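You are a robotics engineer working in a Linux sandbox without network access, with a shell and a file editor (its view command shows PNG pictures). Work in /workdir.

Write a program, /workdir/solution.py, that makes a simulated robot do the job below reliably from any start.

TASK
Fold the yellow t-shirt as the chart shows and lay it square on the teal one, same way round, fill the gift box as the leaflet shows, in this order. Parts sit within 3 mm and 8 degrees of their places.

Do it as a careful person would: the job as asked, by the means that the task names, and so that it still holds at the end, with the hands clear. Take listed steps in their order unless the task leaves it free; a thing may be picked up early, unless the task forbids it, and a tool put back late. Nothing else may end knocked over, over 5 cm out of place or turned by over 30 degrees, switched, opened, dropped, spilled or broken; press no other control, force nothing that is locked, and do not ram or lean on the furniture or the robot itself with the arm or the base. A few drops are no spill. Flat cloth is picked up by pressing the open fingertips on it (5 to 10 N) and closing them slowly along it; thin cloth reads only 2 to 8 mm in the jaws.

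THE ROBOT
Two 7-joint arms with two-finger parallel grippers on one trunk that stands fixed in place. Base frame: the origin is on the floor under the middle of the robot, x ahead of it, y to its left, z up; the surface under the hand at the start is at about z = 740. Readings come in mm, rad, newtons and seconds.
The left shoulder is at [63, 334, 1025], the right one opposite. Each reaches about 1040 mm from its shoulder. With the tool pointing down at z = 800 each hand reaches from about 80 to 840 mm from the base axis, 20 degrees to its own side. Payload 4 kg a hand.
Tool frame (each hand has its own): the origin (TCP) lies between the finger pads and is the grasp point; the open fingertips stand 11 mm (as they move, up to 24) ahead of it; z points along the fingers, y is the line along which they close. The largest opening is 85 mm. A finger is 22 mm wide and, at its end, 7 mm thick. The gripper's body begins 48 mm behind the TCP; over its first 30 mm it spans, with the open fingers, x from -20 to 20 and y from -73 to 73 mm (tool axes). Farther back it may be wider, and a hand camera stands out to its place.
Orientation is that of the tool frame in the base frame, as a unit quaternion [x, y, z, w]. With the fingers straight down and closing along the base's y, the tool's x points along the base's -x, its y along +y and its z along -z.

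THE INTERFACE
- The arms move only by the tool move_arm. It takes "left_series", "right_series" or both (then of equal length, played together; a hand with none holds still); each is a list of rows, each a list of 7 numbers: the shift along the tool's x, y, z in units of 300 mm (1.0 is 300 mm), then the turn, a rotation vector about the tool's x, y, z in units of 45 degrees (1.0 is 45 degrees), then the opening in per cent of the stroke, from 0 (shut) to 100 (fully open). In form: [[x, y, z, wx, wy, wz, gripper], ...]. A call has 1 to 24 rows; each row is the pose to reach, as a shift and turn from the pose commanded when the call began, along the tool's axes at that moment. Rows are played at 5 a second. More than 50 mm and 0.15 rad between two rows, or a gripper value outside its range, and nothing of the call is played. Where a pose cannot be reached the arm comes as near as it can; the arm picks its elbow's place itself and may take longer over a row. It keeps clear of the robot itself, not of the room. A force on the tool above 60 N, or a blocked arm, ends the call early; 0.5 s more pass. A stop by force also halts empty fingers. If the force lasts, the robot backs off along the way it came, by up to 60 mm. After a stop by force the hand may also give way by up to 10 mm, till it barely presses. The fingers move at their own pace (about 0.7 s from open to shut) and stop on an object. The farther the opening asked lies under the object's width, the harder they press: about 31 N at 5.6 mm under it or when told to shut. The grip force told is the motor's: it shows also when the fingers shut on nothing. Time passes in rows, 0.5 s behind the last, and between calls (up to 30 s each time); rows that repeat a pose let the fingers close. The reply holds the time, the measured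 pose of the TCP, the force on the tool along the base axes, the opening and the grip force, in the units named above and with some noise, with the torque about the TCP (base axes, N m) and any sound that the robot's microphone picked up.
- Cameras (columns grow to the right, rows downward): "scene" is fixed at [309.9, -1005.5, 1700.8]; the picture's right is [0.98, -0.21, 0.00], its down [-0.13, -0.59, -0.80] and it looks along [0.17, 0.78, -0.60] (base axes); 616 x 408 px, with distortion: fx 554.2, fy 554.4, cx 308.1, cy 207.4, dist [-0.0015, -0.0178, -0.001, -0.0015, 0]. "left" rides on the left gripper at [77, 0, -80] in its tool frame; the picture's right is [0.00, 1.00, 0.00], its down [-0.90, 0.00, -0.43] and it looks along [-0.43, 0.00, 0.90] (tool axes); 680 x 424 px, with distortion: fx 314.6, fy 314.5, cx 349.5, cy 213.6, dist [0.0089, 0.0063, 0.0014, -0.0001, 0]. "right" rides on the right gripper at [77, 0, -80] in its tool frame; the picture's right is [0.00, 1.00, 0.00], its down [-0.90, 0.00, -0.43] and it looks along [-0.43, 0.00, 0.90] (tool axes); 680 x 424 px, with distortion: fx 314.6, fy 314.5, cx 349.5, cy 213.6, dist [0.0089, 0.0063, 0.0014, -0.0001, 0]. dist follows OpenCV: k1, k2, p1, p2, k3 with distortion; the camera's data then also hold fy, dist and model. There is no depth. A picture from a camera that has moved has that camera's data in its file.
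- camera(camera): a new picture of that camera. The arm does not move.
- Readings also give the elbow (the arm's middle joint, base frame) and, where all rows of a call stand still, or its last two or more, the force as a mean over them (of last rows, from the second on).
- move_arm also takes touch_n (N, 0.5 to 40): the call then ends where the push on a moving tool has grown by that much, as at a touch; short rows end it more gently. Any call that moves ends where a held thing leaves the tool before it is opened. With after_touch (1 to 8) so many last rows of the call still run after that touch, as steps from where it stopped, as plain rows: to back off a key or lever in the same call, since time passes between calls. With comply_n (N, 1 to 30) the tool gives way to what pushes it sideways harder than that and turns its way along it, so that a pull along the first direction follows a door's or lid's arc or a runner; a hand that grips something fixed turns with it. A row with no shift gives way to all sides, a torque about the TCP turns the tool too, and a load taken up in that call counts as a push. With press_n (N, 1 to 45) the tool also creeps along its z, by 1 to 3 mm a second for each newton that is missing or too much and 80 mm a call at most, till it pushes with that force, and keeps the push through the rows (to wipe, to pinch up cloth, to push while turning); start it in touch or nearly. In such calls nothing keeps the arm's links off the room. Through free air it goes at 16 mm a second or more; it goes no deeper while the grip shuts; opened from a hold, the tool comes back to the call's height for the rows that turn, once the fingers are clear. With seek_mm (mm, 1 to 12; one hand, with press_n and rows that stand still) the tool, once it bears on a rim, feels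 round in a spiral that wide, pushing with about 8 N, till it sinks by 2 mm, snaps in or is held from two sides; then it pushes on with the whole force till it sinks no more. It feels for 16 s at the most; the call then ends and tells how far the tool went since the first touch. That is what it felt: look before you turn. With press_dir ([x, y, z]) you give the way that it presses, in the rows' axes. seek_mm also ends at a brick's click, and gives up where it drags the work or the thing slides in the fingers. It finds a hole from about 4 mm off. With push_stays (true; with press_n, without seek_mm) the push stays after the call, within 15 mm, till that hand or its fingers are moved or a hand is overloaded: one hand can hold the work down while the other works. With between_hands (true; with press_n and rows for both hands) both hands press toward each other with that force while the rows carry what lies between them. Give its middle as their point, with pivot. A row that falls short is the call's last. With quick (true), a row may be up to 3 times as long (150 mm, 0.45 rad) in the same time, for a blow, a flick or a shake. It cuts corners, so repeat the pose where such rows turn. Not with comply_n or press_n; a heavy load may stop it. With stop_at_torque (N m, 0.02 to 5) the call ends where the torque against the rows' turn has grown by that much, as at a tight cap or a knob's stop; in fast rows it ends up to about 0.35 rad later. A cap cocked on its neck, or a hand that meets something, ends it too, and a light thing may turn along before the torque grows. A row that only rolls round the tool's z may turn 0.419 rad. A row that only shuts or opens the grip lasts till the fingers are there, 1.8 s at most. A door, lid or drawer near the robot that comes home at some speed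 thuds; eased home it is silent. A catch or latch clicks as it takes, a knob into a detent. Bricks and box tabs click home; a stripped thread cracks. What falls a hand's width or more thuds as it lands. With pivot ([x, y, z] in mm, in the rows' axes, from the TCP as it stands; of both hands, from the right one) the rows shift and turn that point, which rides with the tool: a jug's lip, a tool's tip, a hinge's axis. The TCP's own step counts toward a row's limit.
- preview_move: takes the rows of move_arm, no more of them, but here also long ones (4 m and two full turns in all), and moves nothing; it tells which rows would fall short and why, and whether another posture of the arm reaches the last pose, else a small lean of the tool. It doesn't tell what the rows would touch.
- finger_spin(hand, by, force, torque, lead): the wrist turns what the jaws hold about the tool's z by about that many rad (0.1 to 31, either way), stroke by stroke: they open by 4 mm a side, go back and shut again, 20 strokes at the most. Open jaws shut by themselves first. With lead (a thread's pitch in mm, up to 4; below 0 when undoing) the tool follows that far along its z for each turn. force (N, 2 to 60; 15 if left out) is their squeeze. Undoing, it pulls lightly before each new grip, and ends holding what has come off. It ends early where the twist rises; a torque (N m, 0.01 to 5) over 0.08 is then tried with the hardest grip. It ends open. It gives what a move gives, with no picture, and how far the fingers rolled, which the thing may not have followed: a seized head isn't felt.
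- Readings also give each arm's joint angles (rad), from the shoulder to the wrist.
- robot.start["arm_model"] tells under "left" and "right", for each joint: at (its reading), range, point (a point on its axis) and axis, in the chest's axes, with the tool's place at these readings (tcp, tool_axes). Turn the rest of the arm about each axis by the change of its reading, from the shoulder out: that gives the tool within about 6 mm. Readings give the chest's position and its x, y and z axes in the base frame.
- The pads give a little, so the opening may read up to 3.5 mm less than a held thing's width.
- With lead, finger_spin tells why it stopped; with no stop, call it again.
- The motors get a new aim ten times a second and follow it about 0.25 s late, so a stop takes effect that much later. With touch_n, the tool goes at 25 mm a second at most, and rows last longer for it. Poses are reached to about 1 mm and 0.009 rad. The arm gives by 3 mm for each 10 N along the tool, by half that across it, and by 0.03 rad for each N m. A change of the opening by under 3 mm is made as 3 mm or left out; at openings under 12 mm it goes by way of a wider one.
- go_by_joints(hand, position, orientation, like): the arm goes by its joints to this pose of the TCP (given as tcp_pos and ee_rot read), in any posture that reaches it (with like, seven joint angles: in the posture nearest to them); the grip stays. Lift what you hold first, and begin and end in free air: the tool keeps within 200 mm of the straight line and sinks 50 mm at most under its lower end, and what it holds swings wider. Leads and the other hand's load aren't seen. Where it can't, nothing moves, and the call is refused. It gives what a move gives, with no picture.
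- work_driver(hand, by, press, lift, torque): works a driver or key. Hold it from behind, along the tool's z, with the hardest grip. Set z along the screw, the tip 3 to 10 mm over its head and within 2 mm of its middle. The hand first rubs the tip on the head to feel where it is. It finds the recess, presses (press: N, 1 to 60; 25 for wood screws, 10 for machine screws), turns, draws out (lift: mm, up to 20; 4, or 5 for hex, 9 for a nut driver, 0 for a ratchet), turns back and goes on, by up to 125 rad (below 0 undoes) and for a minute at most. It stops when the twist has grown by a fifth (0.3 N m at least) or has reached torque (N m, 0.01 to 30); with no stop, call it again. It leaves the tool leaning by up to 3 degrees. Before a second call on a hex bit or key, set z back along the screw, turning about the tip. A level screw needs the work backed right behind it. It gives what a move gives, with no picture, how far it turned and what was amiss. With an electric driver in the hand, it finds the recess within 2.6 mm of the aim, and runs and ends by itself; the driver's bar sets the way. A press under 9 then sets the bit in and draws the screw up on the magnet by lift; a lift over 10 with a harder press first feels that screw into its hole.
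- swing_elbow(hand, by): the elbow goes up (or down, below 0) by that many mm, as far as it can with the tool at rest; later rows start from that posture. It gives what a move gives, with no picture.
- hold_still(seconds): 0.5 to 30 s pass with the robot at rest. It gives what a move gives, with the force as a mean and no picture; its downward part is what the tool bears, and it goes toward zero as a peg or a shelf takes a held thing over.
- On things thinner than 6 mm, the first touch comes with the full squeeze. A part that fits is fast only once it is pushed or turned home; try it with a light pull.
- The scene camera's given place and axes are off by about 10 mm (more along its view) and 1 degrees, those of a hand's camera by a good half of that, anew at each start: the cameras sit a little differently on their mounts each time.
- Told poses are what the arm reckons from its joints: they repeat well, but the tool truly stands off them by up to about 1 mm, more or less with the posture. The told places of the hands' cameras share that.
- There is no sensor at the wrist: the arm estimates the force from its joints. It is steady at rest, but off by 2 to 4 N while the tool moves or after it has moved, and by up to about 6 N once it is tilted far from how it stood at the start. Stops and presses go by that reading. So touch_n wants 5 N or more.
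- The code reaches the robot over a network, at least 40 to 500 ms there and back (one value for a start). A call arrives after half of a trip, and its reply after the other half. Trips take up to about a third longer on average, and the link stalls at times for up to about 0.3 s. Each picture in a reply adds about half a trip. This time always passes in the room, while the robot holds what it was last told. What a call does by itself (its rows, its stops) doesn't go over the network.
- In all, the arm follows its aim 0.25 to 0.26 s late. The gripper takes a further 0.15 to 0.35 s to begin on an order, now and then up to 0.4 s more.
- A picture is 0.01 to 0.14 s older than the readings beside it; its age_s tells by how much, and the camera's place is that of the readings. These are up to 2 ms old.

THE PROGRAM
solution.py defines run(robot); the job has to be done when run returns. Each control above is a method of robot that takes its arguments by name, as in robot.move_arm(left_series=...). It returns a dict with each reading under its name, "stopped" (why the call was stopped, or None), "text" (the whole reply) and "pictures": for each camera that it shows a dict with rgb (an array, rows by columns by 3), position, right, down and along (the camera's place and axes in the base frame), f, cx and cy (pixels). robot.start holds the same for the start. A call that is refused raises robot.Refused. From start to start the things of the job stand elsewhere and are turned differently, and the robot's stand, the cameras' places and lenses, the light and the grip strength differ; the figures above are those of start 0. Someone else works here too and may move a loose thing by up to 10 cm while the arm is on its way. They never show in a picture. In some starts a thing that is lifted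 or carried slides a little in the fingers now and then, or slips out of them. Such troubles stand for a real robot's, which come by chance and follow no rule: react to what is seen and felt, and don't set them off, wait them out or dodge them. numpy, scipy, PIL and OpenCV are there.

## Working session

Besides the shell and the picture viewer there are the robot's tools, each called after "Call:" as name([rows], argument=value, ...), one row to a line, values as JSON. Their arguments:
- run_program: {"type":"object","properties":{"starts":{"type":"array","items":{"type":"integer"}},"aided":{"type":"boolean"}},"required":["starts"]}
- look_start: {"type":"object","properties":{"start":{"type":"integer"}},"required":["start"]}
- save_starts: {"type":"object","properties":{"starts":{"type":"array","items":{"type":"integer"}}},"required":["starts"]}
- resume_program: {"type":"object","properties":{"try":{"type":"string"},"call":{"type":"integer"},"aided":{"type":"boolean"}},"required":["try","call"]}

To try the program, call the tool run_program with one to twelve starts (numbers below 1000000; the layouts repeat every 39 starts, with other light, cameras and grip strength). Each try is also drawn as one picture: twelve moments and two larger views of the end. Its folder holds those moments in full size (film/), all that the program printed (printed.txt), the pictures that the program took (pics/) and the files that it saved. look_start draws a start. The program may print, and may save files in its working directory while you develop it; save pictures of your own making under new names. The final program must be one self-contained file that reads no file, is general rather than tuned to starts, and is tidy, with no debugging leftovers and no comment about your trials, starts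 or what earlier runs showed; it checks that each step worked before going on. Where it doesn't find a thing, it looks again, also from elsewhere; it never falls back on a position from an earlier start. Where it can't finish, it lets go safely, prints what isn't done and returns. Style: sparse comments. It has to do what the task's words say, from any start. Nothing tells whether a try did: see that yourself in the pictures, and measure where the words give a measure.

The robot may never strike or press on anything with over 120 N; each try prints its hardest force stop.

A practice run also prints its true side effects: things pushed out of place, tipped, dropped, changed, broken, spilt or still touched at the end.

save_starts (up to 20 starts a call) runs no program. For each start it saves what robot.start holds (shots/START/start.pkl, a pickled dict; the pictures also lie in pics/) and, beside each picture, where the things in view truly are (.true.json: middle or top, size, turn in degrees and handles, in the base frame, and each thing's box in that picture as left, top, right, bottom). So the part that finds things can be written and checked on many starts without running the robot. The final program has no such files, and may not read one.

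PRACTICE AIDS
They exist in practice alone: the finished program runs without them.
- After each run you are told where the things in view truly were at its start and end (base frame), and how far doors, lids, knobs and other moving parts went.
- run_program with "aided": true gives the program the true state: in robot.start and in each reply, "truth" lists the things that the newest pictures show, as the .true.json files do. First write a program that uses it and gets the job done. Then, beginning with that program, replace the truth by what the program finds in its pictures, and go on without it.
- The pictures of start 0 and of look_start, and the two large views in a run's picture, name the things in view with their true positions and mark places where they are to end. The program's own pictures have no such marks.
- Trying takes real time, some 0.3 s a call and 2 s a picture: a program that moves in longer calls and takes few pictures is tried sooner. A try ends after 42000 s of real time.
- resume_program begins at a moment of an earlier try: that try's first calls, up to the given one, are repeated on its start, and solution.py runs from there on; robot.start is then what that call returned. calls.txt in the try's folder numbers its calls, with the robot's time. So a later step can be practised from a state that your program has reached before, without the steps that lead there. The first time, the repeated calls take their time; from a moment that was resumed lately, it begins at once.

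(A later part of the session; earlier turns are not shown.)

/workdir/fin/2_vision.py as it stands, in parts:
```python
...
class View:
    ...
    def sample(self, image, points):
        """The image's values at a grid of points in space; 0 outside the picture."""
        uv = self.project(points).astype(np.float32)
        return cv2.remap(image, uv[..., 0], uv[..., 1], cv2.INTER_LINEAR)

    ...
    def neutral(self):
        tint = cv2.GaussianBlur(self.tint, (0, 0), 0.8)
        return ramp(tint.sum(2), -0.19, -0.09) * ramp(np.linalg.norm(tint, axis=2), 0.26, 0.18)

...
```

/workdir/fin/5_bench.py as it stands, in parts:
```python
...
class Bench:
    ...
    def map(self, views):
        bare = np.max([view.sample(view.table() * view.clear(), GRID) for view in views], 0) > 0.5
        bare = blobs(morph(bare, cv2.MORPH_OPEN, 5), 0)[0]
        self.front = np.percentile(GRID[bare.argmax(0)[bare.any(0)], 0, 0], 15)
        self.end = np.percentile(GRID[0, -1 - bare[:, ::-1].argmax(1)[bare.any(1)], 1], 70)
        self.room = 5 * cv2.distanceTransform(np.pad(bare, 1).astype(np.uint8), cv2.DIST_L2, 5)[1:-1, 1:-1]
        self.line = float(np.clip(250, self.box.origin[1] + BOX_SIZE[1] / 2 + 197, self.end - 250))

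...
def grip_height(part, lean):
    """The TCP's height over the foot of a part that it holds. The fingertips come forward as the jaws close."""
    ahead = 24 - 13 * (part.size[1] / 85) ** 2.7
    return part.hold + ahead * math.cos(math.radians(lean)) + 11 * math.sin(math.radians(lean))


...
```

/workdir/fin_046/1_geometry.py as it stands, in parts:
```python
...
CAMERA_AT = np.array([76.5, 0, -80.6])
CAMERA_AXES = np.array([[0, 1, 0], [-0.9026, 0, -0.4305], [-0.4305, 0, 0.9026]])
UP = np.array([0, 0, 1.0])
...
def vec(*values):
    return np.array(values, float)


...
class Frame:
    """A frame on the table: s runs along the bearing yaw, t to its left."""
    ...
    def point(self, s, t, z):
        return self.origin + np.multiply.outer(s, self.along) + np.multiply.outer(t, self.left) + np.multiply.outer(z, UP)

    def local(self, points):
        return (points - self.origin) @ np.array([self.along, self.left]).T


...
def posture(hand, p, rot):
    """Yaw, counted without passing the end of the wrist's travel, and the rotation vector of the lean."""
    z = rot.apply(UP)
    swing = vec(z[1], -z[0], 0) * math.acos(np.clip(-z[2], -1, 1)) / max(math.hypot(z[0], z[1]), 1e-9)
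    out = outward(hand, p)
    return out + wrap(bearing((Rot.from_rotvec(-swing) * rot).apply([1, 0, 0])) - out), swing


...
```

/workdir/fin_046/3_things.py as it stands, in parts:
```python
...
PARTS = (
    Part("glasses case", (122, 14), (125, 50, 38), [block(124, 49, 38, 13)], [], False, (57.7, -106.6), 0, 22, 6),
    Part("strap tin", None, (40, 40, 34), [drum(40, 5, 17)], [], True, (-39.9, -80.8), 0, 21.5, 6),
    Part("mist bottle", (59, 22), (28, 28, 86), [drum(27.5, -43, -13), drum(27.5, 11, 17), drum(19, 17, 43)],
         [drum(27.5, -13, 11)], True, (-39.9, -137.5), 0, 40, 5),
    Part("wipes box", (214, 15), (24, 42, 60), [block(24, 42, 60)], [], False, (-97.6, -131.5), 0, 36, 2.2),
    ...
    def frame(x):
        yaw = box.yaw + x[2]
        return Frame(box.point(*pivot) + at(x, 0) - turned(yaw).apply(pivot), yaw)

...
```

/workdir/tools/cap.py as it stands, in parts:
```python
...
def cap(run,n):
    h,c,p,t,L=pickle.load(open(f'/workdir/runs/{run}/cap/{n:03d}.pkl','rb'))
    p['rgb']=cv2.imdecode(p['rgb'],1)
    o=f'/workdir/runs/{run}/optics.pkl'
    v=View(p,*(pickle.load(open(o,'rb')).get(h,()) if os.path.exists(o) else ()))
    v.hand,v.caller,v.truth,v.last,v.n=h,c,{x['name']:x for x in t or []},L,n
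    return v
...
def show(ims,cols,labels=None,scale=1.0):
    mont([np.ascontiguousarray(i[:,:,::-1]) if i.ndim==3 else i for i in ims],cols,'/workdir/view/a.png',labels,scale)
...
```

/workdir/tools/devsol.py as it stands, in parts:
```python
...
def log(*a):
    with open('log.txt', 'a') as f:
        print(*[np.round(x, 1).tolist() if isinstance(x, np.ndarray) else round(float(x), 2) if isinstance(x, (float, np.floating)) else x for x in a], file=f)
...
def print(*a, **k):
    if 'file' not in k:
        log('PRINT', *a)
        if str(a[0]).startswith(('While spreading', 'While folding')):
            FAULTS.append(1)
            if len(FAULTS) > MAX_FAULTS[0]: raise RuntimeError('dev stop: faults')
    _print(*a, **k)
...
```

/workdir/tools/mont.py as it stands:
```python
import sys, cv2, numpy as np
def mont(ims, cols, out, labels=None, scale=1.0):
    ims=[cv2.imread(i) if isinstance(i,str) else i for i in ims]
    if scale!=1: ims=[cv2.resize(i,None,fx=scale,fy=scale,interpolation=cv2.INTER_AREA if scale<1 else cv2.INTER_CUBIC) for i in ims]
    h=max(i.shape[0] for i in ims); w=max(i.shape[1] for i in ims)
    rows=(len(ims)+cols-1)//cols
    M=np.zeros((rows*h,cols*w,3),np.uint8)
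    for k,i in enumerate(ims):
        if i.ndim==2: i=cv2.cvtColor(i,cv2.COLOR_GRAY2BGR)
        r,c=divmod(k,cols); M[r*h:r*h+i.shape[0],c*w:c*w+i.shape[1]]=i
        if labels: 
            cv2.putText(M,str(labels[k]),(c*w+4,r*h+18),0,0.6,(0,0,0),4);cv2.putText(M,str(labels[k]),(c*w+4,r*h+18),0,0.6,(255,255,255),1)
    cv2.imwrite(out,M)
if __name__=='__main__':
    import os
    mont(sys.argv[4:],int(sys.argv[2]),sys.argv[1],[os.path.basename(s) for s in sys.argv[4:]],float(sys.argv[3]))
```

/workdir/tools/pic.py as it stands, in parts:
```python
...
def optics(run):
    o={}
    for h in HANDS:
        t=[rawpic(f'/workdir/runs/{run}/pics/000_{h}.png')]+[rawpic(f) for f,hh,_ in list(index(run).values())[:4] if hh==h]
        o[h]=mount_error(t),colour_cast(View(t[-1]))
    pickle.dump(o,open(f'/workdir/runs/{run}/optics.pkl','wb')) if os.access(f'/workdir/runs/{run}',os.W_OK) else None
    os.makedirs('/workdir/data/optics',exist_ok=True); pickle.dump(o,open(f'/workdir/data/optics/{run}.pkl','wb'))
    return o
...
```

```bash
cd /workdir && cat > /tmp/h9.py <<'E'
exec(open('/workdir/tools/cap.py').read().split("import os\nif __name")[0])
D=pickle.load(open('/workdir/data/held.pkl','rb'))
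SLIDES = np.mgrid[-9:9.1:0.5, 0:1, -9:9.1:0.5].reshape(3, -1).T
def markings(view, part, frame, foot, slides, low=-2):
    half, top = part.size[0] / 2, part.size[2]
    line = np.array([(half, 0, z) for z in np.arange(low, top, 0.7)] + [(x, 0, top) for x in np.arange(half, -half - 2, -0.5)])
    light = cv2.blur(cv2.GaussianBlur(np.log(view.rgb + np.float32(15)), (0, 0), 1.2), (15, 1))
    edges = np.sqrt(np.linalg.norm(np.gradient(light, axis=0), axis=2))
    seen = view.sample(edges, frame.point(*np.moveaxis(line + foot * UP + slides[:, None], -1, 0)))
    seen -= seen.mean(1, keepdims=True)
    return seen / np.linalg.norm(seen, axis=1, keepdims=True)
def prep(d,part):
    v=cap(d[0],d[1]); rot=Rot.from_matrix(v.told_axes.T@CAMERA_AXES); tcp=v.told_eye-rot.apply(CAMERA_AT)
    yaw,sw=posture('right',tcp,rot); lean=math.degrees(np.linalg.norm(sw))
    F=Frame(tcp,yaw); foot=tcp[2]-grip_height(part,lean)
    return v,F,foot,vec(F.local(d[3])[0],0,d[3][2]-part.size[2]/2-foot)
if __name__=='__main__':
  for part in PARTS:
    L=[d for d in D if d[2]==part.name]; same=[];diff=[]
    for a,b in zip(L,L[1:]):
        va,Fa,fa,ta=prep(a,part); vb,Fb,fb,tb=prep(b,part); t0=time.time()
        sc=markings(vb,part,Fb,fb,SLIDES)@markings(va,part,Fa,fa,ta[None])[0]
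        e=SLIDES[sc.argmax()]
        if a[0]==b[0] and b[1]-a[1]<5: same.append(np.r_[(e-ta)[::2],sc.max()*100,(tb-ta)[::2]])
        else: diff.append(np.r_[(e-tb)[::2],sc.max()*100,(tb-ta)[::2]])
    for E in (same,diff):
        E=np.array(E); print(part.name,len(E),'sd',E.std(0).round(2).tolist(),round(time.time()-t0,2)); print('   x',E[:,0]); print('   z',E[:,1]); print('   q',E[:,2].round().astype(int))
    print('   true moves',np.abs(np.array(same)[:,3:]).max(1))
E
python3 /tmp/h9.py
```

```text
glasses case 25 sd [3.26, 3.44, 10.58, 0.43, 0.37] 0.1
   x [ 0.5  6.3  1.  -0.1 -0.   7.2  1.   0.   0.6  3.8  0.5  1.5  0.3  1.3 -0.3 -0.7  0.7  2.  -0.5 -9.5  0.3  0.3  0.4  9.2  1.4]
   z [ 0.   6.2 -2.3 -3.5 -0.   6.1 -1.9  0.7 -4.1  2.4 -2.6 -0.4  0.1 -3.1 -1.7 -4.1 -2.4  1.  -2.4 -8.7 -1.9  0.7  0.5  7.3 -1.8]
   q [90 64 94 96 90 84 87 77 96 74 95 93 85 92 77 96 95 93 81 60 94 69 76 74 94]
glasses case 24 sd [2.55, 9.13, 20.45, 2.09, 4.04] 0.1
   x [-1.2  0.5 -1.6  0.5 -2.3 -9.5 -0.5 -0.4 -0.7  0.5 -1.5 -8.7 -1.2 -1.8  0.3  0.2 -1.5 -1.  -2.5  1.3 -1.7  0.9 -0.3 -0.1]
   z [ -0.8  -9.3   9.   15.   -0.4   5.1  -9.3   9.9  -9.1   5.9  14.1  -5.9  -0.6  -9.2   7.9   9.1   8.    5.6 -15.7 -17.4  -7.8   4.5  -2.7  -9.3]
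   q [79 16 93 67 71 55 75 32 75 46 80 74 86 70 24 87 80 64 67 70 48 71 41 33]
   true moves [0.2 1.  0.7 0.1 0.5 0.6 0.6 0.1 0.8 0.3 0.3 0.2 0.6 0.6 0.1 0.2 0.4 0.4 0.7 0.6 0.3 0.8 0.2 0.5 0.6]
strap tin 23 sd [1.92, 3.26, 7.27, 0.37, 0.38] 0.05
   x [-0.   0.3  0.6 -0.4 -3.9 -5.5 -0.4  0.3 -3.3 -0.8 -0.6 -0.3  0.3 -4.4 -4.8  0.3  0.1  0.1  0.3  1.5  0.3 -0.6  0.2]
   z [-0.1  0.5  1.  -0.6 -6.4 -8.9 -0.7  0.5 -5.7 -1.4 -0.9 -0.5  0.4 -7.5 -8.6  0.5 -0.   0.   0.6  2.8  0.1 -0.9  0.3]
   q [73 85 67 75 78 84 84 83 73 65 66 72 83 84 72 81 83 76 74 70 77 91 62]
strap tin 22 sd [1.41, 2.11, 8.3, 2.51, 1.56] 0.05
   x [ 1.3  0.1 -0.9  0.1  5.5 -0.4  0.3 -0.8 -0.3 -0.1  0.2 -0.7  0.1 -0.3  1.3 -0.4  0.1  0.3 -2.   0.3 -1.6 -0.8]
   z [-0.  -1.  -2.1  0.6  7.6  1.8  1.  -0.7 -0.9  0.1  1.  -0.1  0.  -0.6 -1.   0.5  0.   1.6 -4.7  0.6 -0.4 -1.2]
   q [60 72 63 66 86 78 78 67 56 73 51 67 74 79 62 63 59 63 70 59 61 71]
   true moves [0.6 0.9 0.4 0.5 0.4 0.4 0.8 0.1 0.6 0.4 0.6 0.5 0.6 0.5 0.5 0.5 0.2 0.3 0.3 0.7 0.3 0.3 0.2]
mist bottle 24 sd [0.24, 0.36, 5.59, 0.46, 0.47] 0.07
   x [-0.4  0.4  0.4  0.2 -0.1 -0.   0.1 -0.2  0.3  0.  -0.1  0.1 -0.2 -0.1  0.1  0.2  0.1  0.  -0.1 -0.3 -0.3 -0.6  0.2 -0.1]
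   z [-0.8  0.7  0.4  0.4 -0.1 -0.2  0.  -0.4  0.5 -0.1 -0.   0.2 -0.4  0.1  0.2  0.2  0.1  0.2 -0.1 -0.2 -0.1 -0.9  0.3 -0.1]
   q [88 71 94 91 99 92 89 97 97 92 93 97 96 91 94 98 86 95 91 96 93 95 95 94]
mist bottle 23 sd [1.4, 2.3, 10.15, 2.77, 1.33] 0.07
   x [ 0.4 -3.1 -0.3 -0.1  0.5 -0.4  0.8 -3.7  2.5  0.9  0.6 -0.2 -0.1  0.1 -0.3  0.6  0.  -1.6 -2.3  1.7 -0.6  1.2  0.9]
   z [ 0.7 -5.6  0.4 -1.1  0.3  1.   2.1 -4.5  3.4 -0.   0.7 -0.9  0.1  1.7 -0.8  2.1 -0.3  0.4 -5.2  2.9 -0.9  1.8  1.4]
   q [70 76 73 75 58 87 70 86 69 91 93 93 88 88 67 78 84 64 74 80 77 92 63]
   true moves [0.1 0.7 0.2 0.5 1.  0.5 1.1 0.3 0.2 0.5 0.1 0.8 0.3 0.4 0.8 0.5 0.7 0.8 0.6 0.7 0.7 0.4 0.7 0.3]
wipes box 23 sd [0.33, 0.44, 3.39, 0.34, 0.36] 0.05
   x [ 0.   0.8  0.7  0.5  0.5  0.   0.5  0.4  0.2  0.4  1.1  0.  -0.   0.4  0.1  0.1  0.3  0.3  0.2  0.9 -0.3 -0.1  0.6]
   z [ 0.2  1.1  1.   0.4  0.3 -0.1  0.5  0.5  0.2  0.2  1.3 -0.1  0.   0.6  0.3  0.2  0.2  0.4  0.   1.2 -0.3 -0.   0.8]
   q [94 90 92 87 89 86 87 93 87 87 80 92 93 85 91 90 86 88 85 89 93 92 86]
wipes box 22 sd [0.81, 1.69, 3.97, 1.67, 1.27] 0.05
   x [-0.2 -0.8  0.  -0.  -0.5 -0.5  1.4 -0.3 -1.1  0.1  1.  -0.  -0.1 -0.4  0.1 -0.7 -0.7 -0.8 -2.1  1.7 -0.1 -0.9]
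   z [ 0.1 -0.5  0.4 -0.2 -0.1 -0.5  1.  -0.3 -1.8 -0.7  0.4 -0.5 -1.4  0.8 -0.8  0.2 -0.1  0.5 -6.8  3.2 -0.5 -0.2]
   q [91 85 92 89 88 85 85 91 84 82 92 83 90 83 92 82 85 89 80 88 95 89]
   true moves [0.5 0.7 0.2 0.3 0.3 0.2 0.2 0.4 0.3 0.2 0.8 0.4 0.6 0.3 0.2 0.6 0.5 0.3 0.2 0.8 0.2 0.2 0.7]
sun stick 23 sd [0.42, 0.66, 1.99, 0.48, 0.51] 0.05
   x [ 0.6  0.6  0.7  0.5 -0.1 -0.4  0.2  0.4  0.2  0.3  0.8  0.9  1.  -0.3 -0.1  0.4  0.6  0.5 -0.3  0.5  0.1 -0.5  0.5]
   z [ 1.   1.   1.1  0.8 -0.2 -0.6  0.4  0.4  0.3  0.2  1.2  1.3  1.5 -0.5 -0.2 -0.7  0.7  0.6 -0.4  0.6 -0.  -0.6  0.8]
   q [97 92 94 93 95 92 94 96 91 91 91 95 95 90 97 95 95 95 94 92 96 94 96]
sun stick 22 sd [1.11, 1.56, 3.09, 3.31, 2.53] 0.05
   x [-2.9 -0.3 -1.  -1.6 -0.9 -0.3  0.4 -1.3 -1.2 -1.7 -0.1 -0.5 -0.8 -0.6 -1.6 -0.4 -1.5  0.7 -3.5  1.6  0.5 -1. ]
   z [-2.  -0.4 -0.7 -0.2 -1.6 -1.1 -1.1 -1.2 -1.8 -0.3 -0.2 -1.  -1.5 -0.2 -2.7 -0.3 -2.4  0.1 -5.9  3.  -0.1 -0.2]
   q [89 89 95 91 91 86 90 94 91 89 89 95 89 82 90 94 90 90 89 84 93 90]
   true moves [0.7 0.2 0.7 0.7 0.3 0.7 0.6 0.5 0.7 1.  0.6 0.5 0.6 1.  0.8 1.3 0.5 0.5 0.6 0.3 1.  0.3 0.7]
```

```bash
cd /workdir && rm -f view/a.png; awk '/forced drop/{f=1} f' runs/048_start1031/log.txt | grep -v "survey\|find_box\|bottle\|wipes\|stick" | cut -c1-190 | head -50; awk '/forced drop/{f=1} f' runs/048_start1031/log.txt | grep "find_part strap" ; python3 tools/cap.py 048_start1031 3 0.8 $(awk '/forced drop/{f=1} f' runs/048_start1031/log.txt | grep "came inspect" | awk '{print $1}' | head -9)
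```

```text
PRINT While filling the box: forced drop of the strap tin
144 t244 r277 move rise:571<unload:600 | r [582.9, -218.3, 914.9] F[-2, -3, 0] w84.7 g0 e1362
    find_part strap tin [554.9, -294.7, 757.0] err [-0.1, -1.7, -3.0] True 0.76
    find_part strap tin [553.3, -290.9, 757.0] err [-1.7, 2.1, -3.0] True 0.68
148 t252 r286 move travel:586<take:841 | l [379.8, 540.6, 1040.0] F[-1, -1, -1] w85.1 g0 e1436
149 t255 r288 move hover:728<inspect:742 | r [554.1, -294.1, 879.8] F[-1, -2, 0] w84.7 g0 e1371
150 t255 r289 came inspect:743<take:843 right
    find_part strap tin [556.0, -294.3, 757.0] err [1.0, -1.3, -3.0] True 0.84
151 t257 r290 move grasp:768<sliding:1719 | r [555.4, -294.1, 818.0] F[-1, -3, 1] w64.0 g0 e1347
152 t259 r297 move lower:733<grasp:769 | r [555.9, -294.2, 783.2] F[-1, -2, 1] w64.0 g0 e1330
153 t261 r307 move clamp:758<grasp:770 | r [555.9, -294.2, 783.6] F[-1, -2, 2] w49.6 g31 e1330
154 t262 r313 move grasp:773<sliding:1719 | r [555.9, -294.2, 783.6] F[-1, -2, 1] w64.4 g0 e1330
155 t264 r315 move hover:728<grasp:774 | r [554.8, -293.6, 915.5] F[-1, -2, 0] w64.4 g0 e1382
156 t265 r316 move hover:728<inspect:742 | r [554.6, -294.0, 879.9] F[0, -2, -1] w85.1 g0 e1371
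157 t265 r317 came inspect:743<take:843 right
    find_part strap tin [556.4, -295.4, 757.0] err [1.4, -1.4, -3.0] True 0.84
158 t267 r318 move grasp:768<sliding:1719 | r [555.1, -295.4, 818.2] F[-2, -2, 1] w64.4 g0 e1347
159 t269 r322 move lower:733<grasp:769 | r [555.9, -295.6, 783.9] F[-1, -3, -1] w64.4 g0 e1330
160 t270 r328 move clamp:758<grasp:770 | r [556.5, -295.4, 785.0] F[-2, -2, 3] w49.2 g30 e1331
161 t271 r336 move grasp:773<sliding:1719 | r [555.3, -295.5, 783.8] F[-1, -3, 0] w64.0 g0 e1331
162 t273 r337 move hover:728<grasp:774 | r [555.5, -294.7, 915.8] F[-1, -2, 1] w64.0 g0 e1382
163 t274 r338 move hover:728<inspect:742 | r [555.3, -294.5, 879.7] F[-1, -2, 0] w85.1 g0 e1371
164 t274 r339 came inspect:743<take:843 right
    find_part strap tin [556.0, -297.2, 757.0] err [1.0, -2.2, -3.0] True 0.85
165 t276 r341 move grasp:768<sliding:1719 | r [555.1, -297.8, 817.8] F[-1, -2, -2] w64.0 g0 e1347
166 t278 r345 move lower:733<grasp:769 | r [555.3, -297.3, 783.4] F[-1, -4, 0] w64.0 g0 e1330
167 t280 r356 move clamp:758<grasp:770 | r [556.9, -296.7, 786.8] F[-1, -1, 6] w46.6 g31 e1332
168 t281 r367 move grasp:773<sliding:1719 | r [556.7, -296.7, 786.7] F[-2, -2, 0] w64.4 g0 e1332
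169 t283 r371 move hover:728<grasp:774 | r [554.6, -297.5, 915.2] F[-2, -1, 0] w64.4 g0 e1382
170 t284 r372 move hover:728<inspect:742 | r [554.6, -296.6, 879.7] F[-1, -3, 0] w85.1 g0 e1371
171 t284 r373 came inspect:743<take:843 right
    find_part strap tin [556.2, -299.2, 757.0] err [0.2, -1.2, -3.0] True 0.85
172 t286 r375 move grasp:768<sliding:1719 | r [555.5, -299.1, 818.5] F[-1, -2, 0] w64.4 g0 e1347
173 t288 r379 move lower:733<grasp:769 | r [555.8, -299.0, 783.8] F[-2, -2, 0] w64.4 g0 e1330
174 t293 r424 move clamp:758<grasp:770 | r [556.4, -299.6, 786.1] F[-1, -2, 3] w38.9 g14 e1332
175 t295 r431 move hover:728<grasp:774 | r [555.1, -298.6, 914.8] F[-2, -2, 0] w34.0 g0 e1382
176 t297 r433 move hover:728<sight_box:885 | r [576.2, -231.1, 915.0] F[-3, -3, 1] w34.0 g0 e1364
177 t298 r434 move hover:728<sight_box:886 | r [576.2, -231.0, 914.9] F[-3, -3, 1] w34.0 g0 e1364
178 t298 r434 came sight_box:887<dropping:1712 right
    fit_box [667.7, -80.3, 0.0] -0.4 193
179 t300 r436 move hover:728<sight_box:885 | r [625.9, -159.9, 914.8] F[-1, -1, 2] w34.0 g0 e1325
180 t301 r437 move hover:728<sight_box:886 | r [626.4, -160.5, 851.2] F[-3, -2, 0] w34.0 g0 e1304
181 t301 r437 came sight_box:887<dropping:1712 right
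    fit_box [668.4, -80.0, 0.0] -0.36 164
SEAT strap tin 788.3
182 t303 r439 move seat:908<seating:1721 | r [626.8, -160.8, 821.7] F[-2, -2, 1] w34.0 g0 e1292
183 t306 r441 move lower:733<sink:897 | r [627.0, -161.3, 787.2] F[-2, -1, 1] w34.0 g0 e1277
184 t308 r443 move seat:911<seating:1721 | r [627.0, -161.3, 787.3] F[-2, -1, 0] w48.1 g0 e1277
185 t309 r443 move lower:733<seat:912 | r [627.0, -161.3, 787.3] F[-2, -1, 0] w48.1 g0 e1277
186 t310 r444 move clamp:758<seat:913 | r [627.0, -161.3, 787.3] F[-2, -1, 0] w34.0 g0 e1277
    find_part strap tin [554.9, -294.7, 757.0] err [-0.1, -1.7, -3.0] True 0.76
    find_part strap tin [553.3, -290.9, 757.0] err [-1.7, 2.1, -3.0] True 0.68
    find_part strap tin [556.0, -294.3, 757.0] err [1.0, -1.3, -3.0] True 0.84
    find_part strap tin [556.4, -295.4, 757.0] err [1.4, -1.4, -3.0] True 0.84
    find_part strap tin [556.0, -297.2, 757.0] err [1.0, -2.2, -3.0] True 0.85
    find_part strap tin [556.2, -299.2, 757.0] err [0.2, -1.2, -3.0] True 0.85
    find_part strap tin [549.5, -308.2, 760.0] err [-0.5, -3.2, 0.0] False 0.82
    find_part strap tin [547.2, -303.6, 757.0] err [-2.8, 1.4, -3.0] True 0.83
    find_part strap tin [548.4, -304.4, 757.0] err [-1.6, 0.6, -3.0] True 0.81
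    find_part strap tin [538.2, -297.0, 757.0] err [-1.8, 2.0, -3.0] True 0.79
    find_part strap tin [538.0, -294.5, 757.0] err [-2.0, 4.5, -3.0] True 0.81
    find_part strap tin [538.3, -297.8, 757.0] err [-1.7, 1.2, -3.0] True 0.8
    find_part strap tin [738.4, -131.4, 800.0] err [156.4, 134.6, 43.0] True 0.48
    find_part strap tin [469.1, -202.6, 760.0] err [-112.9, 63.4, 3.0] False 0.39
    find_part strap tin None err None None 0
    find_part strap tin [206.1, -553.4, 757.0] err [-375.9, -287.4, 0.0] True 0.53
    find_part strap tin [198.1, 518.1, 760.0] err [-383.9, 784.1, 3.0] False 0.67
    find_part strap tin None err None None 0
```

View /workdir/view/a.png

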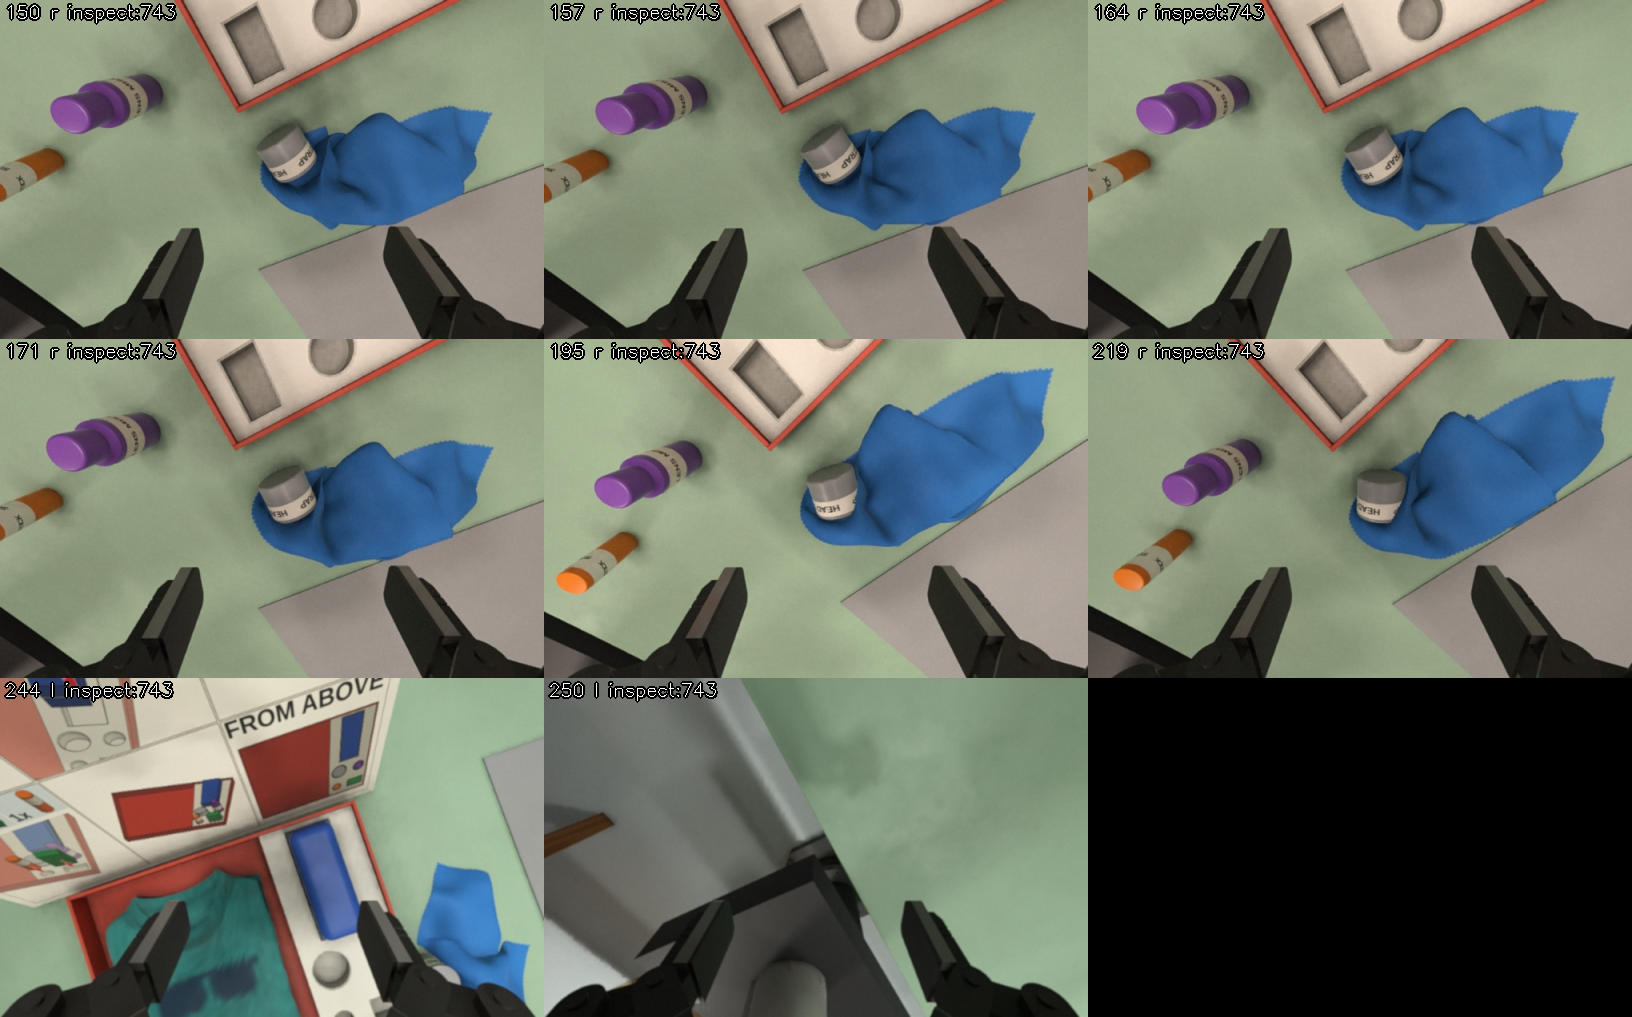

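```bash
cd /workdir && rm -f view/a.png; grep -H "held thing left" runs/*/log.txt | grep -v PRINT | sed 's/!! stopped in/ /; s/: the held.*//; s/runs.//; s/.log.txt//' | cut -c1-170; echo; grep -H "While\|Stopped" runs/04[56]*/printed.txt | cut -c1-170; awk '/forced drop/{f=1} f' runs/048_start62/log.txt | grep -v "survey\|find_box\|bottle\|wipes\|stick\|strap" | cut -c1-170 | head -60;  python3 tools/cap.py 048_start62 4 0.6 $(awk '/forced drop/{f=1} f' runs/048_start62/log.txt | grep "came inspect" | awk 'NR%4==1{print $1}' | head -12)
```

```text
021_start23:153 t280 r264 move hover:646<set_down:697 | r [418.9, -60.6, 914.4] F[0, 1, 1] w17.3 g0 !! heard: thud / stopped in row 8 (right hand)
030_start29:70 t158 r346 move carry:1088<carry:1520 | l [554.7, 300.0, 1550.1] F[0, 1, 1] w0.0 g18 e1442 | r [449.3, 210.4, 1100.0] F[-1, 0, 1] w85.1 g0 e1420   row 18 (l
034_start68:41 t78 r64 move hover:710<grasp:754 | r [540.9, 69.1, 915.8] F[0, 0, 2] w44.0 g0 e1294   row 4 (right hand)
037_start68:74 t197 r78 move hover:726<grasp:772 | r [495.7, -227.2, 917.4] F[0, -2, 0] w33.7 g0 e1401 !! heard: thud / stopped in row 4 (right hand)
042_start112:29 t50 r44 move hover:726<grasp:772 | r [596.3, 138.9, 892.4] F[0, 0, -2] w43.7 g0 e1217   row 4 (right hand)
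042_start88:273 t467 r2201 move hover:726<sight_box:883 | r [571.6, -281.7, 915.0] F[-2, 0, 0] w39.6 g0 e1370 !! heard: thud / stopped in row 7 (right hand)
042_start88:307 t521 r2261 move hover:726<sight_box:883 | r [523.2, -220.0, 915.5] F[-1, 2, -1] w16.3 g0 e1390 !! heard: thud / stopped in row 6 (right hand)
042_start88:330 t568 r2306 move hover:726<grasp:772 | r [377.0, -9.5, 898.5] F[-1, -1, -1] w17.2 g0 e1187   row 4 (right hand)
048_start1022:109 t179 r182 move hover:728<grasp:774 | r [628.6, -250.2, 910.7] F[0, -3, -1] w43.1 g0 e1362   row 4 (right hand)
048_start62:147 t258 r259 move clamp:758<grasp:770 | r [702.1, -130.2, 825.2] F[0, 1, 3] w44.5 g0 e1232   row 1 (right hand)

runs/046_start1020/printed.txt:While filling the box: stopped in row 3 (right hand): the held thing left the tool; the commanded pose is now the measured one
runs/046_start1022/printed.txt:While clearing the table: stopped in row 4 (right hand): the held thing left the tool; the commanded pose is now the measured one
runs/046_start1022/printed.txt:While folding the shirt: the shirt could not be spread out
runs/046_start1022/printed.txt:While filling the box: stopped in row 5 (right hand): the held thing left the tool; the commanded pose is now the measured one
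runs/046_start1022/printed.txt:While filling the box: the wipes box is not where it was seen
runs/046_start1022/printed.txt:While filling the box: the wipes box was not found
runs/046_start1022/printed.txt:While filling the box: the wipes box was not found
runs/046_start1022/printed.txt:While filling the box: the wipes box was not found
runs/046_start1022/printed.txt:While filling the box: the wipes box was not found
runs/046_start1028/printed.txt:While clearing the table: stopped in row 4 (right hand): the held thing left the tool; the commanded pose is now the measured one
runs/046_start1028/printed.txt:While filling the box: the wipes box was not found
runs/046_start1031/printed.txt:While clearing the table: stopped in row 5 (left hand): the held thing left the tool; the commanded pose is now the measured one
runs/046_start1031/printed.txt:While clearing the table: the wipes box could not be gripped
runs/046_start1031/printed.txt:While clearing the table: the wipes box could not be gripped
runs/046_start1031/printed.txt:While folding the shirt: the table could not be cleared
runs/046_start1031/printed.txt:While clearing the table: the wipes box could not be gripped
runs/046_start1031/printed.txt:While clearing the table: the wipes box could not be gripped
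runs/046_start1031/printed.txt:While clearing the table: the wipes box could not be gripped
runs/046_start1031/printed.txt:While folding the shirt: the table could not be cleared
runs/046_start1031/printed.txt:While clearing the table: the wipes box could not be gripped
runs/046_start1031/printed.txt:While clearing the table: the wipes box could not be gripped
runs/046_start1031/printed.txt:While clearing the table: the wipes box could not be gripped
runs/046_start1031/printed.txt:While folding the shirt: the table could not be cleared
runs/046_start1031/printed.txt:Stopped: the shirt could not be folded
runs/046_start1032/printed.txt:While clearing the table: a pose was out of reach
runs/046_start1035/printed.txt:While filling the box: the strap tin is not where it was seen
runs/046_start1035/printed.txt:While filling the box: the mist bottle did not go into its pocket
runs/046_start1035/printed.txt:While filling the box: stopped in row 4 (right hand): the held thing left the tool; the commanded pose is now the measured one
PRINT While filling the box: forced drop of the glasses case
63 t125 r124 move rise:571<unload:600 | r [694.1, -147.6, 915.2] F[1, 0, 1] w85.1 g0 e1216
    find_part glasses case [666.6, -136.0, 782.2] err [1.6, -4.0, -2.8] True 0.94
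    find_part glasses case [659.7, -138.4, 802.0] err [-5.3, -6.4, 17.0] True 0.92
67 t135 r133 move travel:586<take:841 | l [380.2, 540.4, 1040.4] F[2, 1, 1] w85.1 g0 e1436
68 t138 r136 move hover:728<inspect:742 | r [666.4, -135.5, 902.9] F[2, 0, 1] w85.1 g0 e1284
69 t138 r137 came inspect:743<take:843 right
    find_part glasses case [665.0, -132.9, 802.0] err [0.0, -0.9, 17.0] True 0.87
70 t140 r138 move hover:728<inspect:742 | r [664.9, -133.2, 923.2] F[0, 0, 0] w85.1 g0 e1291
71 t140 r139 came inspect:743<take:843 right
    find_part glasses case [664.5, -132.4, 802.0] err [-0.5, -0.4, 17.0] True 0.88
72 t142 r140 move drag:833<take:846 | r [665.8, -135.5, 862.5] F[0, -1, 0] w0.0 g34 e1273
73 t144 r142 move lower:733<drag:834 | r [665.9, -135.6, 842.9] F[0, 0, 2] w0.0 g34 e1265
74 t146 r144 move drag:835<take:846 | r [705.0, -124.1, 825.0] F[0, -1, -1] w0.0 g34 e1218
75 t148 r146 move hover:728<drag:836 | r [704.2, -124.1, 880.1] F[0, 0, -1] w0.0 g34 e1237
76 t149 r147 move hover:728<inspect:742 | r [663.4, -132.8, 923.2] F[2, 0, 0] w84.7 g0 e1293
77 t149 r148 came inspect:743<take:843 right
    find_part glasses case [664.8, -132.8, 802.0] err [-0.2, -0.8, 17.0] True 0.88
78 t151 r150 move drag:833<take:846 | r [665.0, -135.3, 861.7] F[0, -1, -1] w0.0 g34 e1275
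79 t154 r151 move lower:733<drag:834 | r [665.3, -134.9, 842.6] F[1, 1, 0] w0.0 g34 e1268
80 t156 r154 move drag:835<take:846 | r [705.0, -122.7, 824.7] F[0, 0, 1] w0.0 g34 e1221
81 t157 r156 move hover:728<drag:836 | r [704.7, -123.8, 878.8] F[0, 0, 0] w0.0 g34 e1239
82 t159 r157 move hover:728<inspect:742 | r [664.2, -133.4, 921.6] F[0, -1, 0] w85.1 g0 e1292
83 t159 r158 came inspect:743<take:843 right
    find_part glasses case [665.9, -134.6, 802.0] err [-0.1, -0.6, 17.0] True 0.87
84 t160 r160 move grasp:768<sliding:1719 | r [665.9, -135.8, 865.5] F[0, -1, 0] w58.5 g0 e1274
85 t163 r161 move lower:733<grasp:769 | r [664.9, -135.8, 826.5] F[0, 0, 0] w58.5 g0 e1259
86 t164 r162 move clamp:758<grasp:770 | r [665.4, -135.9, 827.2] F[0, -1, 0] w44.5 g0 e1259
87 t165 r163 move clamp:760<grasp:770 | r [665.5, -135.9, 827.3] F[0, -1, 0] w54.3 g0 e1259
88 t167 r164 move clamp:761<grasp:770 | r [665.5, -135.9, 827.3] F[0, -1, 0] w43.3 g0 e1259
89 t168 r165 move grasp:773<sliding:1719 | r [665.5, -135.9, 827.3] F[0, -1, 0] w58.5 g0 e1259
90 t170 r166 move hover:728<grasp:774 | r [665.6, -135.8, 914.3] F[1, 0, 0] w58.5 g0 e1289
91 t171 r167 move hover:728<inspect:742 | r [665.2, -135.8, 902.0] F[1, -1, 1] w85.1 g0 e1286
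92 t171 r168 came inspect:743<take:843 right
    find_part glasses case [667.3, -134.0, 802.0] err [0.3, 0.0, 17.0] True 0.87
93 t173 r170 move drag:833<take:846 | r [668.2, -138.0, 860.8] F[2, 1, 0] w0.0 g33 e1271
94 t175 r172 move lower:733<drag:834 | r [667.7, -138.4, 841.7] F[1, -1, 1] w0.0 g32 e1264
95 t178 r175 move drag:835<take:846 | r [707.7, -125.4, 825.2] F[-1, 1, 4] w0.0 g33 e1216
96 t179 r177 move hover:728<drag:836 | r [707.5, -126.9, 876.8] F[0, -1, -1] w0.0 g33 e1233
97 t181 r178 move hover:728<inspect:742 | r [666.6, -135.7, 899.4] F[0, -1, 0] w85.1 g0 e1282
98 t181 r179 came inspect:743<take:843 right
    find_part glasses case [670.2, -135.2, 802.0] err [-0.8, -1.2, 17.0] True 0.86
99 t183 r181 move grasp:768<sliding:1719 | r [669.8, -136.6, 862.8] F[-1, 0, -1] w58.5 g0 e1275
100 t185 r182 move lower:733<grasp:769 | r [670.1, -137.3, 825.2] F[0, 1, 0] w58.5 g0 e1260
101 t187 r184 move clamp:758<grasp:770 | r [670.0, -137.4, 826.3] F[-1, 0, 2] w44.5 g0 e1261
102 t188 r186 move clamp:760<grasp:770 | r [670.0, -137.3, 824.7] F[1, 0, 0] w54.3 g0 e1258
103 t189 r187 move clamp:761<grasp:770 | r [670.3, -137.2, 826.3] F[1, -1, 0] w43.7 g1 e1259
104 t191 r189 move grasp:773<sliding:1719 | r [670.0, -137.3, 824.9] F[1, -1, 0] w58.9 g0 e1258
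105 t192 r190 move hover:728<grasp:774 | r [669.9, -137.0, 912.7] F[1, -1, -1] w58.9 g0 e1288
106 t193 r191 move hover:728<inspect:742 | r [669.7, -137.0, 900.2] F[0, 1, 1] w85.1 g0 e1285
107 t193 r192 came inspect:743<take:843 right
    find_part glasses case [672.3, -136.4, 802.0] err [-0.7, -0.4, 17.0] True 0.86
108 t195 r193 move drag:833<take:846 | r [673.7, -141.3, 859.7] F[2, -1, -1] w0.0 g31 e1274
109 t197 r196 move lower:733<drag:834 | r [674.0, -140.9, 840.4] F[1, 0, 0] w0.0 g32 e1266
110 t200 r199 move drag:835<take:846 | r [711.1, -124.8, 825.8] F[-1, -1, 5] w0.0 g33 e1221
111 t201 r201 move hover:728<drag:836 | r [710.8, -125.8, 877.5] F[0, 1, -1] w0.0 g32 e1239
112 t203 r202 move hover:728<inspect:742 | r [671.7, -137.6, 900.0] F[1, -1, 0] w85.1 g0 e1288
113 t203 r203 came inspect:743<take:843 right
    find_part glasses case [673.3, -138.7, 802.0] err [-0.7, -0.7, 17.0] True 0.86
114 t205 r205 move grasp:768<sliding:1719 | r [672.6, -140.1, 863.5] F[-1, 0, 0] w58.5 g0 e1276
```

View /workdir/view/a.png

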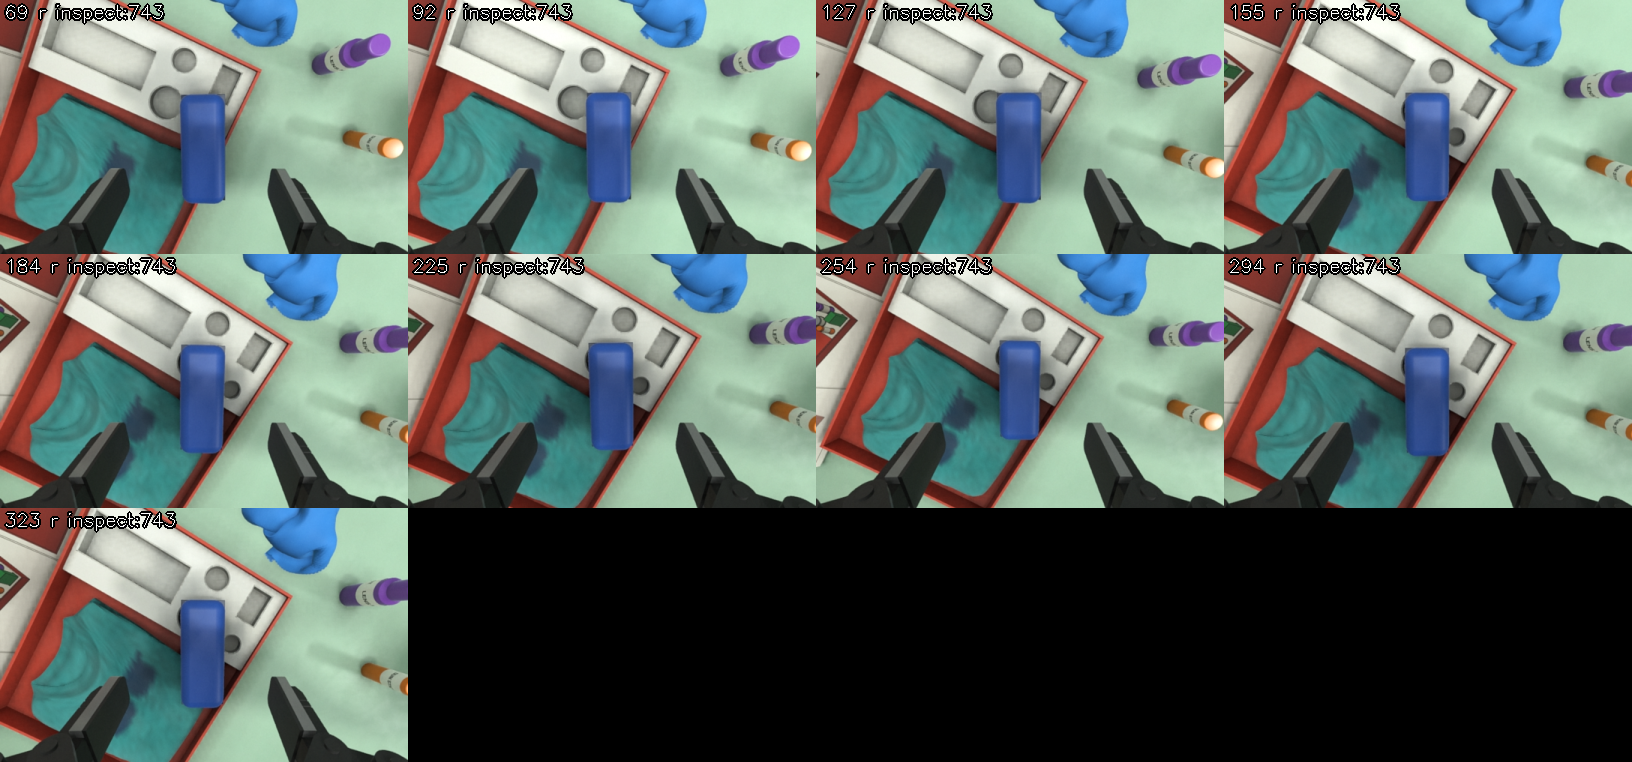

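```bash
cd /workdir && rm -f view/a.png; cat > /tmp/h10.py <<'E'
exec(open('/workdir/tools/cap.py').read().split("import os\nif __name")[0])
import re
ims=[]
for run in ('030_start0','033_start41','033_start46','034_start44','034_start63','042_start79','042_start94','048_start1020','048_start1031'):
    L=open(f'/workdir/runs/{run}/log.txt').read()
    x,y,yaw=map(float,re.findall(r'fit_box \[(\S+), (\S+), 0.0\] (\S+) (?:\d\d\d|[6-9]\d)',L)[-1]); box=Frame((x,y),yaw)
    ns=re.findall(r'\n(\d+) t\d+ r\d+ came survey',L)[-2:]+re.findall(r'\n(\d+) t\d+ r\d+ came sight_box',L)[-3:-2]
    if run.endswith('1031'): ns=[re.findall(r'\n(\d+) t\d+ r\d+ came survey',L)[k] for k in (-6,-5,-1)]
    for n in ns:
        v=cap(run,int(n)); S,T=np.mgrid[80:-160:-1.2,-30:-230:-1.2]; G=box.point(S,T,775)
        d=cv2.GaussianBlur(v.tint[...,1]-v.tint[...,0],(0,0),1.2)
        ims+=[v.sample(v.rgb,G),np.dstack([np.clip(v.sample((128+d*900)*v.neutral(),G),0,255).astype(np.uint8)]*3)]
show(ims,12,None,0.88)
E
python3 /tmp/h10.py
```

```text
(no output)
```

View /workdir/view/a.png

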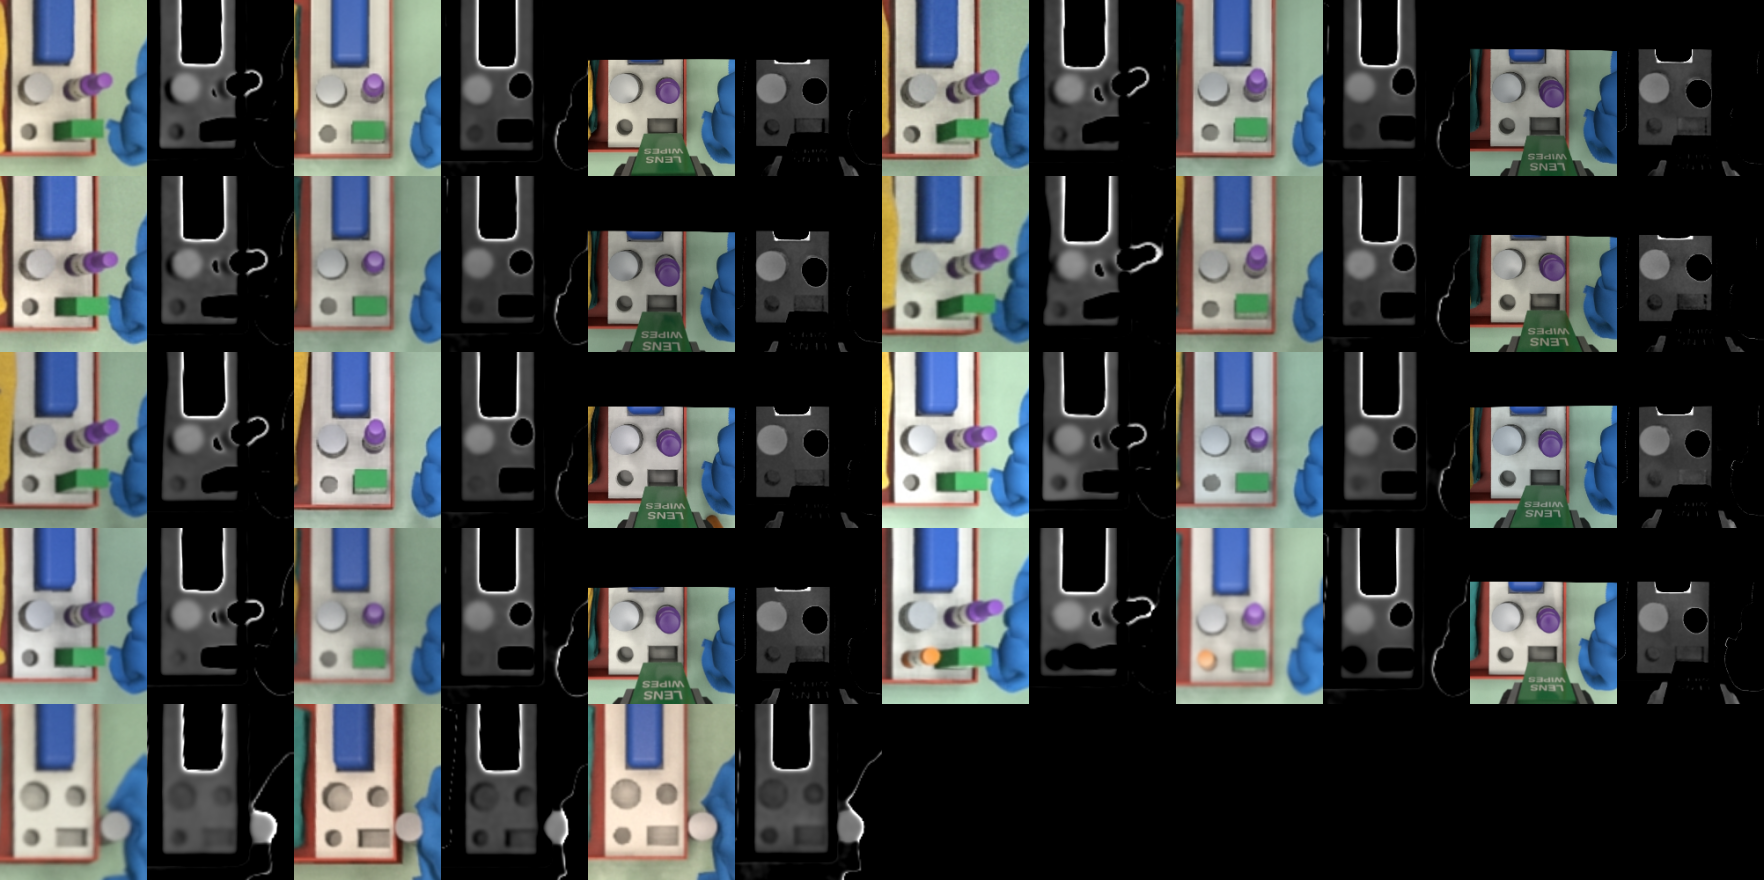

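```bash
cd /workdir && rm -f view/a.png; cat > /tmp/h11.py <<'E'
exec(open('/workdir/tools/cap.py').read().split("import os\nif __name")[0])
D=[]
for f in sorted(glob.glob('/workdir/runs/*/cap/*.pkl')):
    run=f.split('/')[-3]
    if not os.path.exists(f'/workdir/runs/{run}/optics.pkl'): continue
    try: h,c,p,t,L=pickle.load(open(f,'rb'))
    except Exception: continue
    if t and c.split(':')[0] in ('survey','inspect','sight_box','insert'):
        D.append((run,int(os.path.basename(f)[:-4]),c.split(':')[0],h,np.array(L[h+'_tcp_pos']),{q.name:x for x in t for q in PARTS if q.name in x['name']}))
pickle.dump(D,open('/workdir/data/partviews.pkl','wb')); print(len(D))
from collections import Counter
print(Counter((d[2],n,t['tilt']>30) for d in D for n,t in d[5].items() if d[2]=='survey' or np.linalg.norm((d[4]-t['centre'])[:2])<25))
print([(d[0],d[1]) for d in D if d[2]=='inspect' and 'strap tin' in d[5] and d[5]['strap tin']['tilt']>30])
E
python3 /tmp/h11.py; ls runs/018_* runs/021_start23 | head -30
```

```text
2172
Counter({('survey', 'mist bottle', False): 1204, ('survey', 'wipes box', False): 1194, ('survey', 'strap tin', False): 1188, ('survey', 'sun stick', False): 1181, ('survey', 'glasses case', False): 1142, ('inspect', 'wipes box', False): 126, ('inspect', 'glasses case', True): 117, ('inspect', 'glasses case', False): 113, ('survey', 'glasses case', True): 62, ('sight_box', 'glasses case', False): 58, ('sight_box', 'mist bottle', False): 56, ('inspect', 'strap tin', False): 55, ('sight_box', 'strap tin', False): 54, ('sight_box', 'wipes box', False): 54, ('sight_box', 'sun stick', False): 54, ('insert', 'sun stick', False): 48, ('inspect', 'sun stick', False): 43, ('insert', 'glasses case', False): 38, ('insert', 'mist bottle', False): 34, ('inspect', 'mist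 bottle', False): 33, ('insert', 'wipes box', False): 32, ('survey', 'sun stick', True): 18, ('survey', 'strap tin', True): 16, ('insert', 'strap tin', False): 13, ('survey', 'wipes box', True): 10, ('inspect', 'sun stick', True): 8, ('inspect', 'strap tin', True): 6, ('inspect', 'wipes box', True): 2, ('insert', 'wipes box', True): 2})
[('048_start1031', 150), ('048_start1031', 157), ('048_start1031', 164), ('048_start1031', 171), ('048_start1031', 195), ('048_start1031', 219), ('048_start1035', 144), ('048_start1035', 203), ('048_start1035', 226), ('048_start1035', 251)]
runs/018_start0:
calls.txt
data.pkl
film.png
printed.txt
solution.py

runs/018_start11:
calls.txt
data.pkl
film.png
printed.txt
solution.py

runs/018_start16:
calls.txt
data.pkl
film.png
printed.txt
solution.py

runs/018_start22:
calls.txt
data.pkl
film.png
printed.txt
solution.py

runs/018_start26:
calls.txt
```

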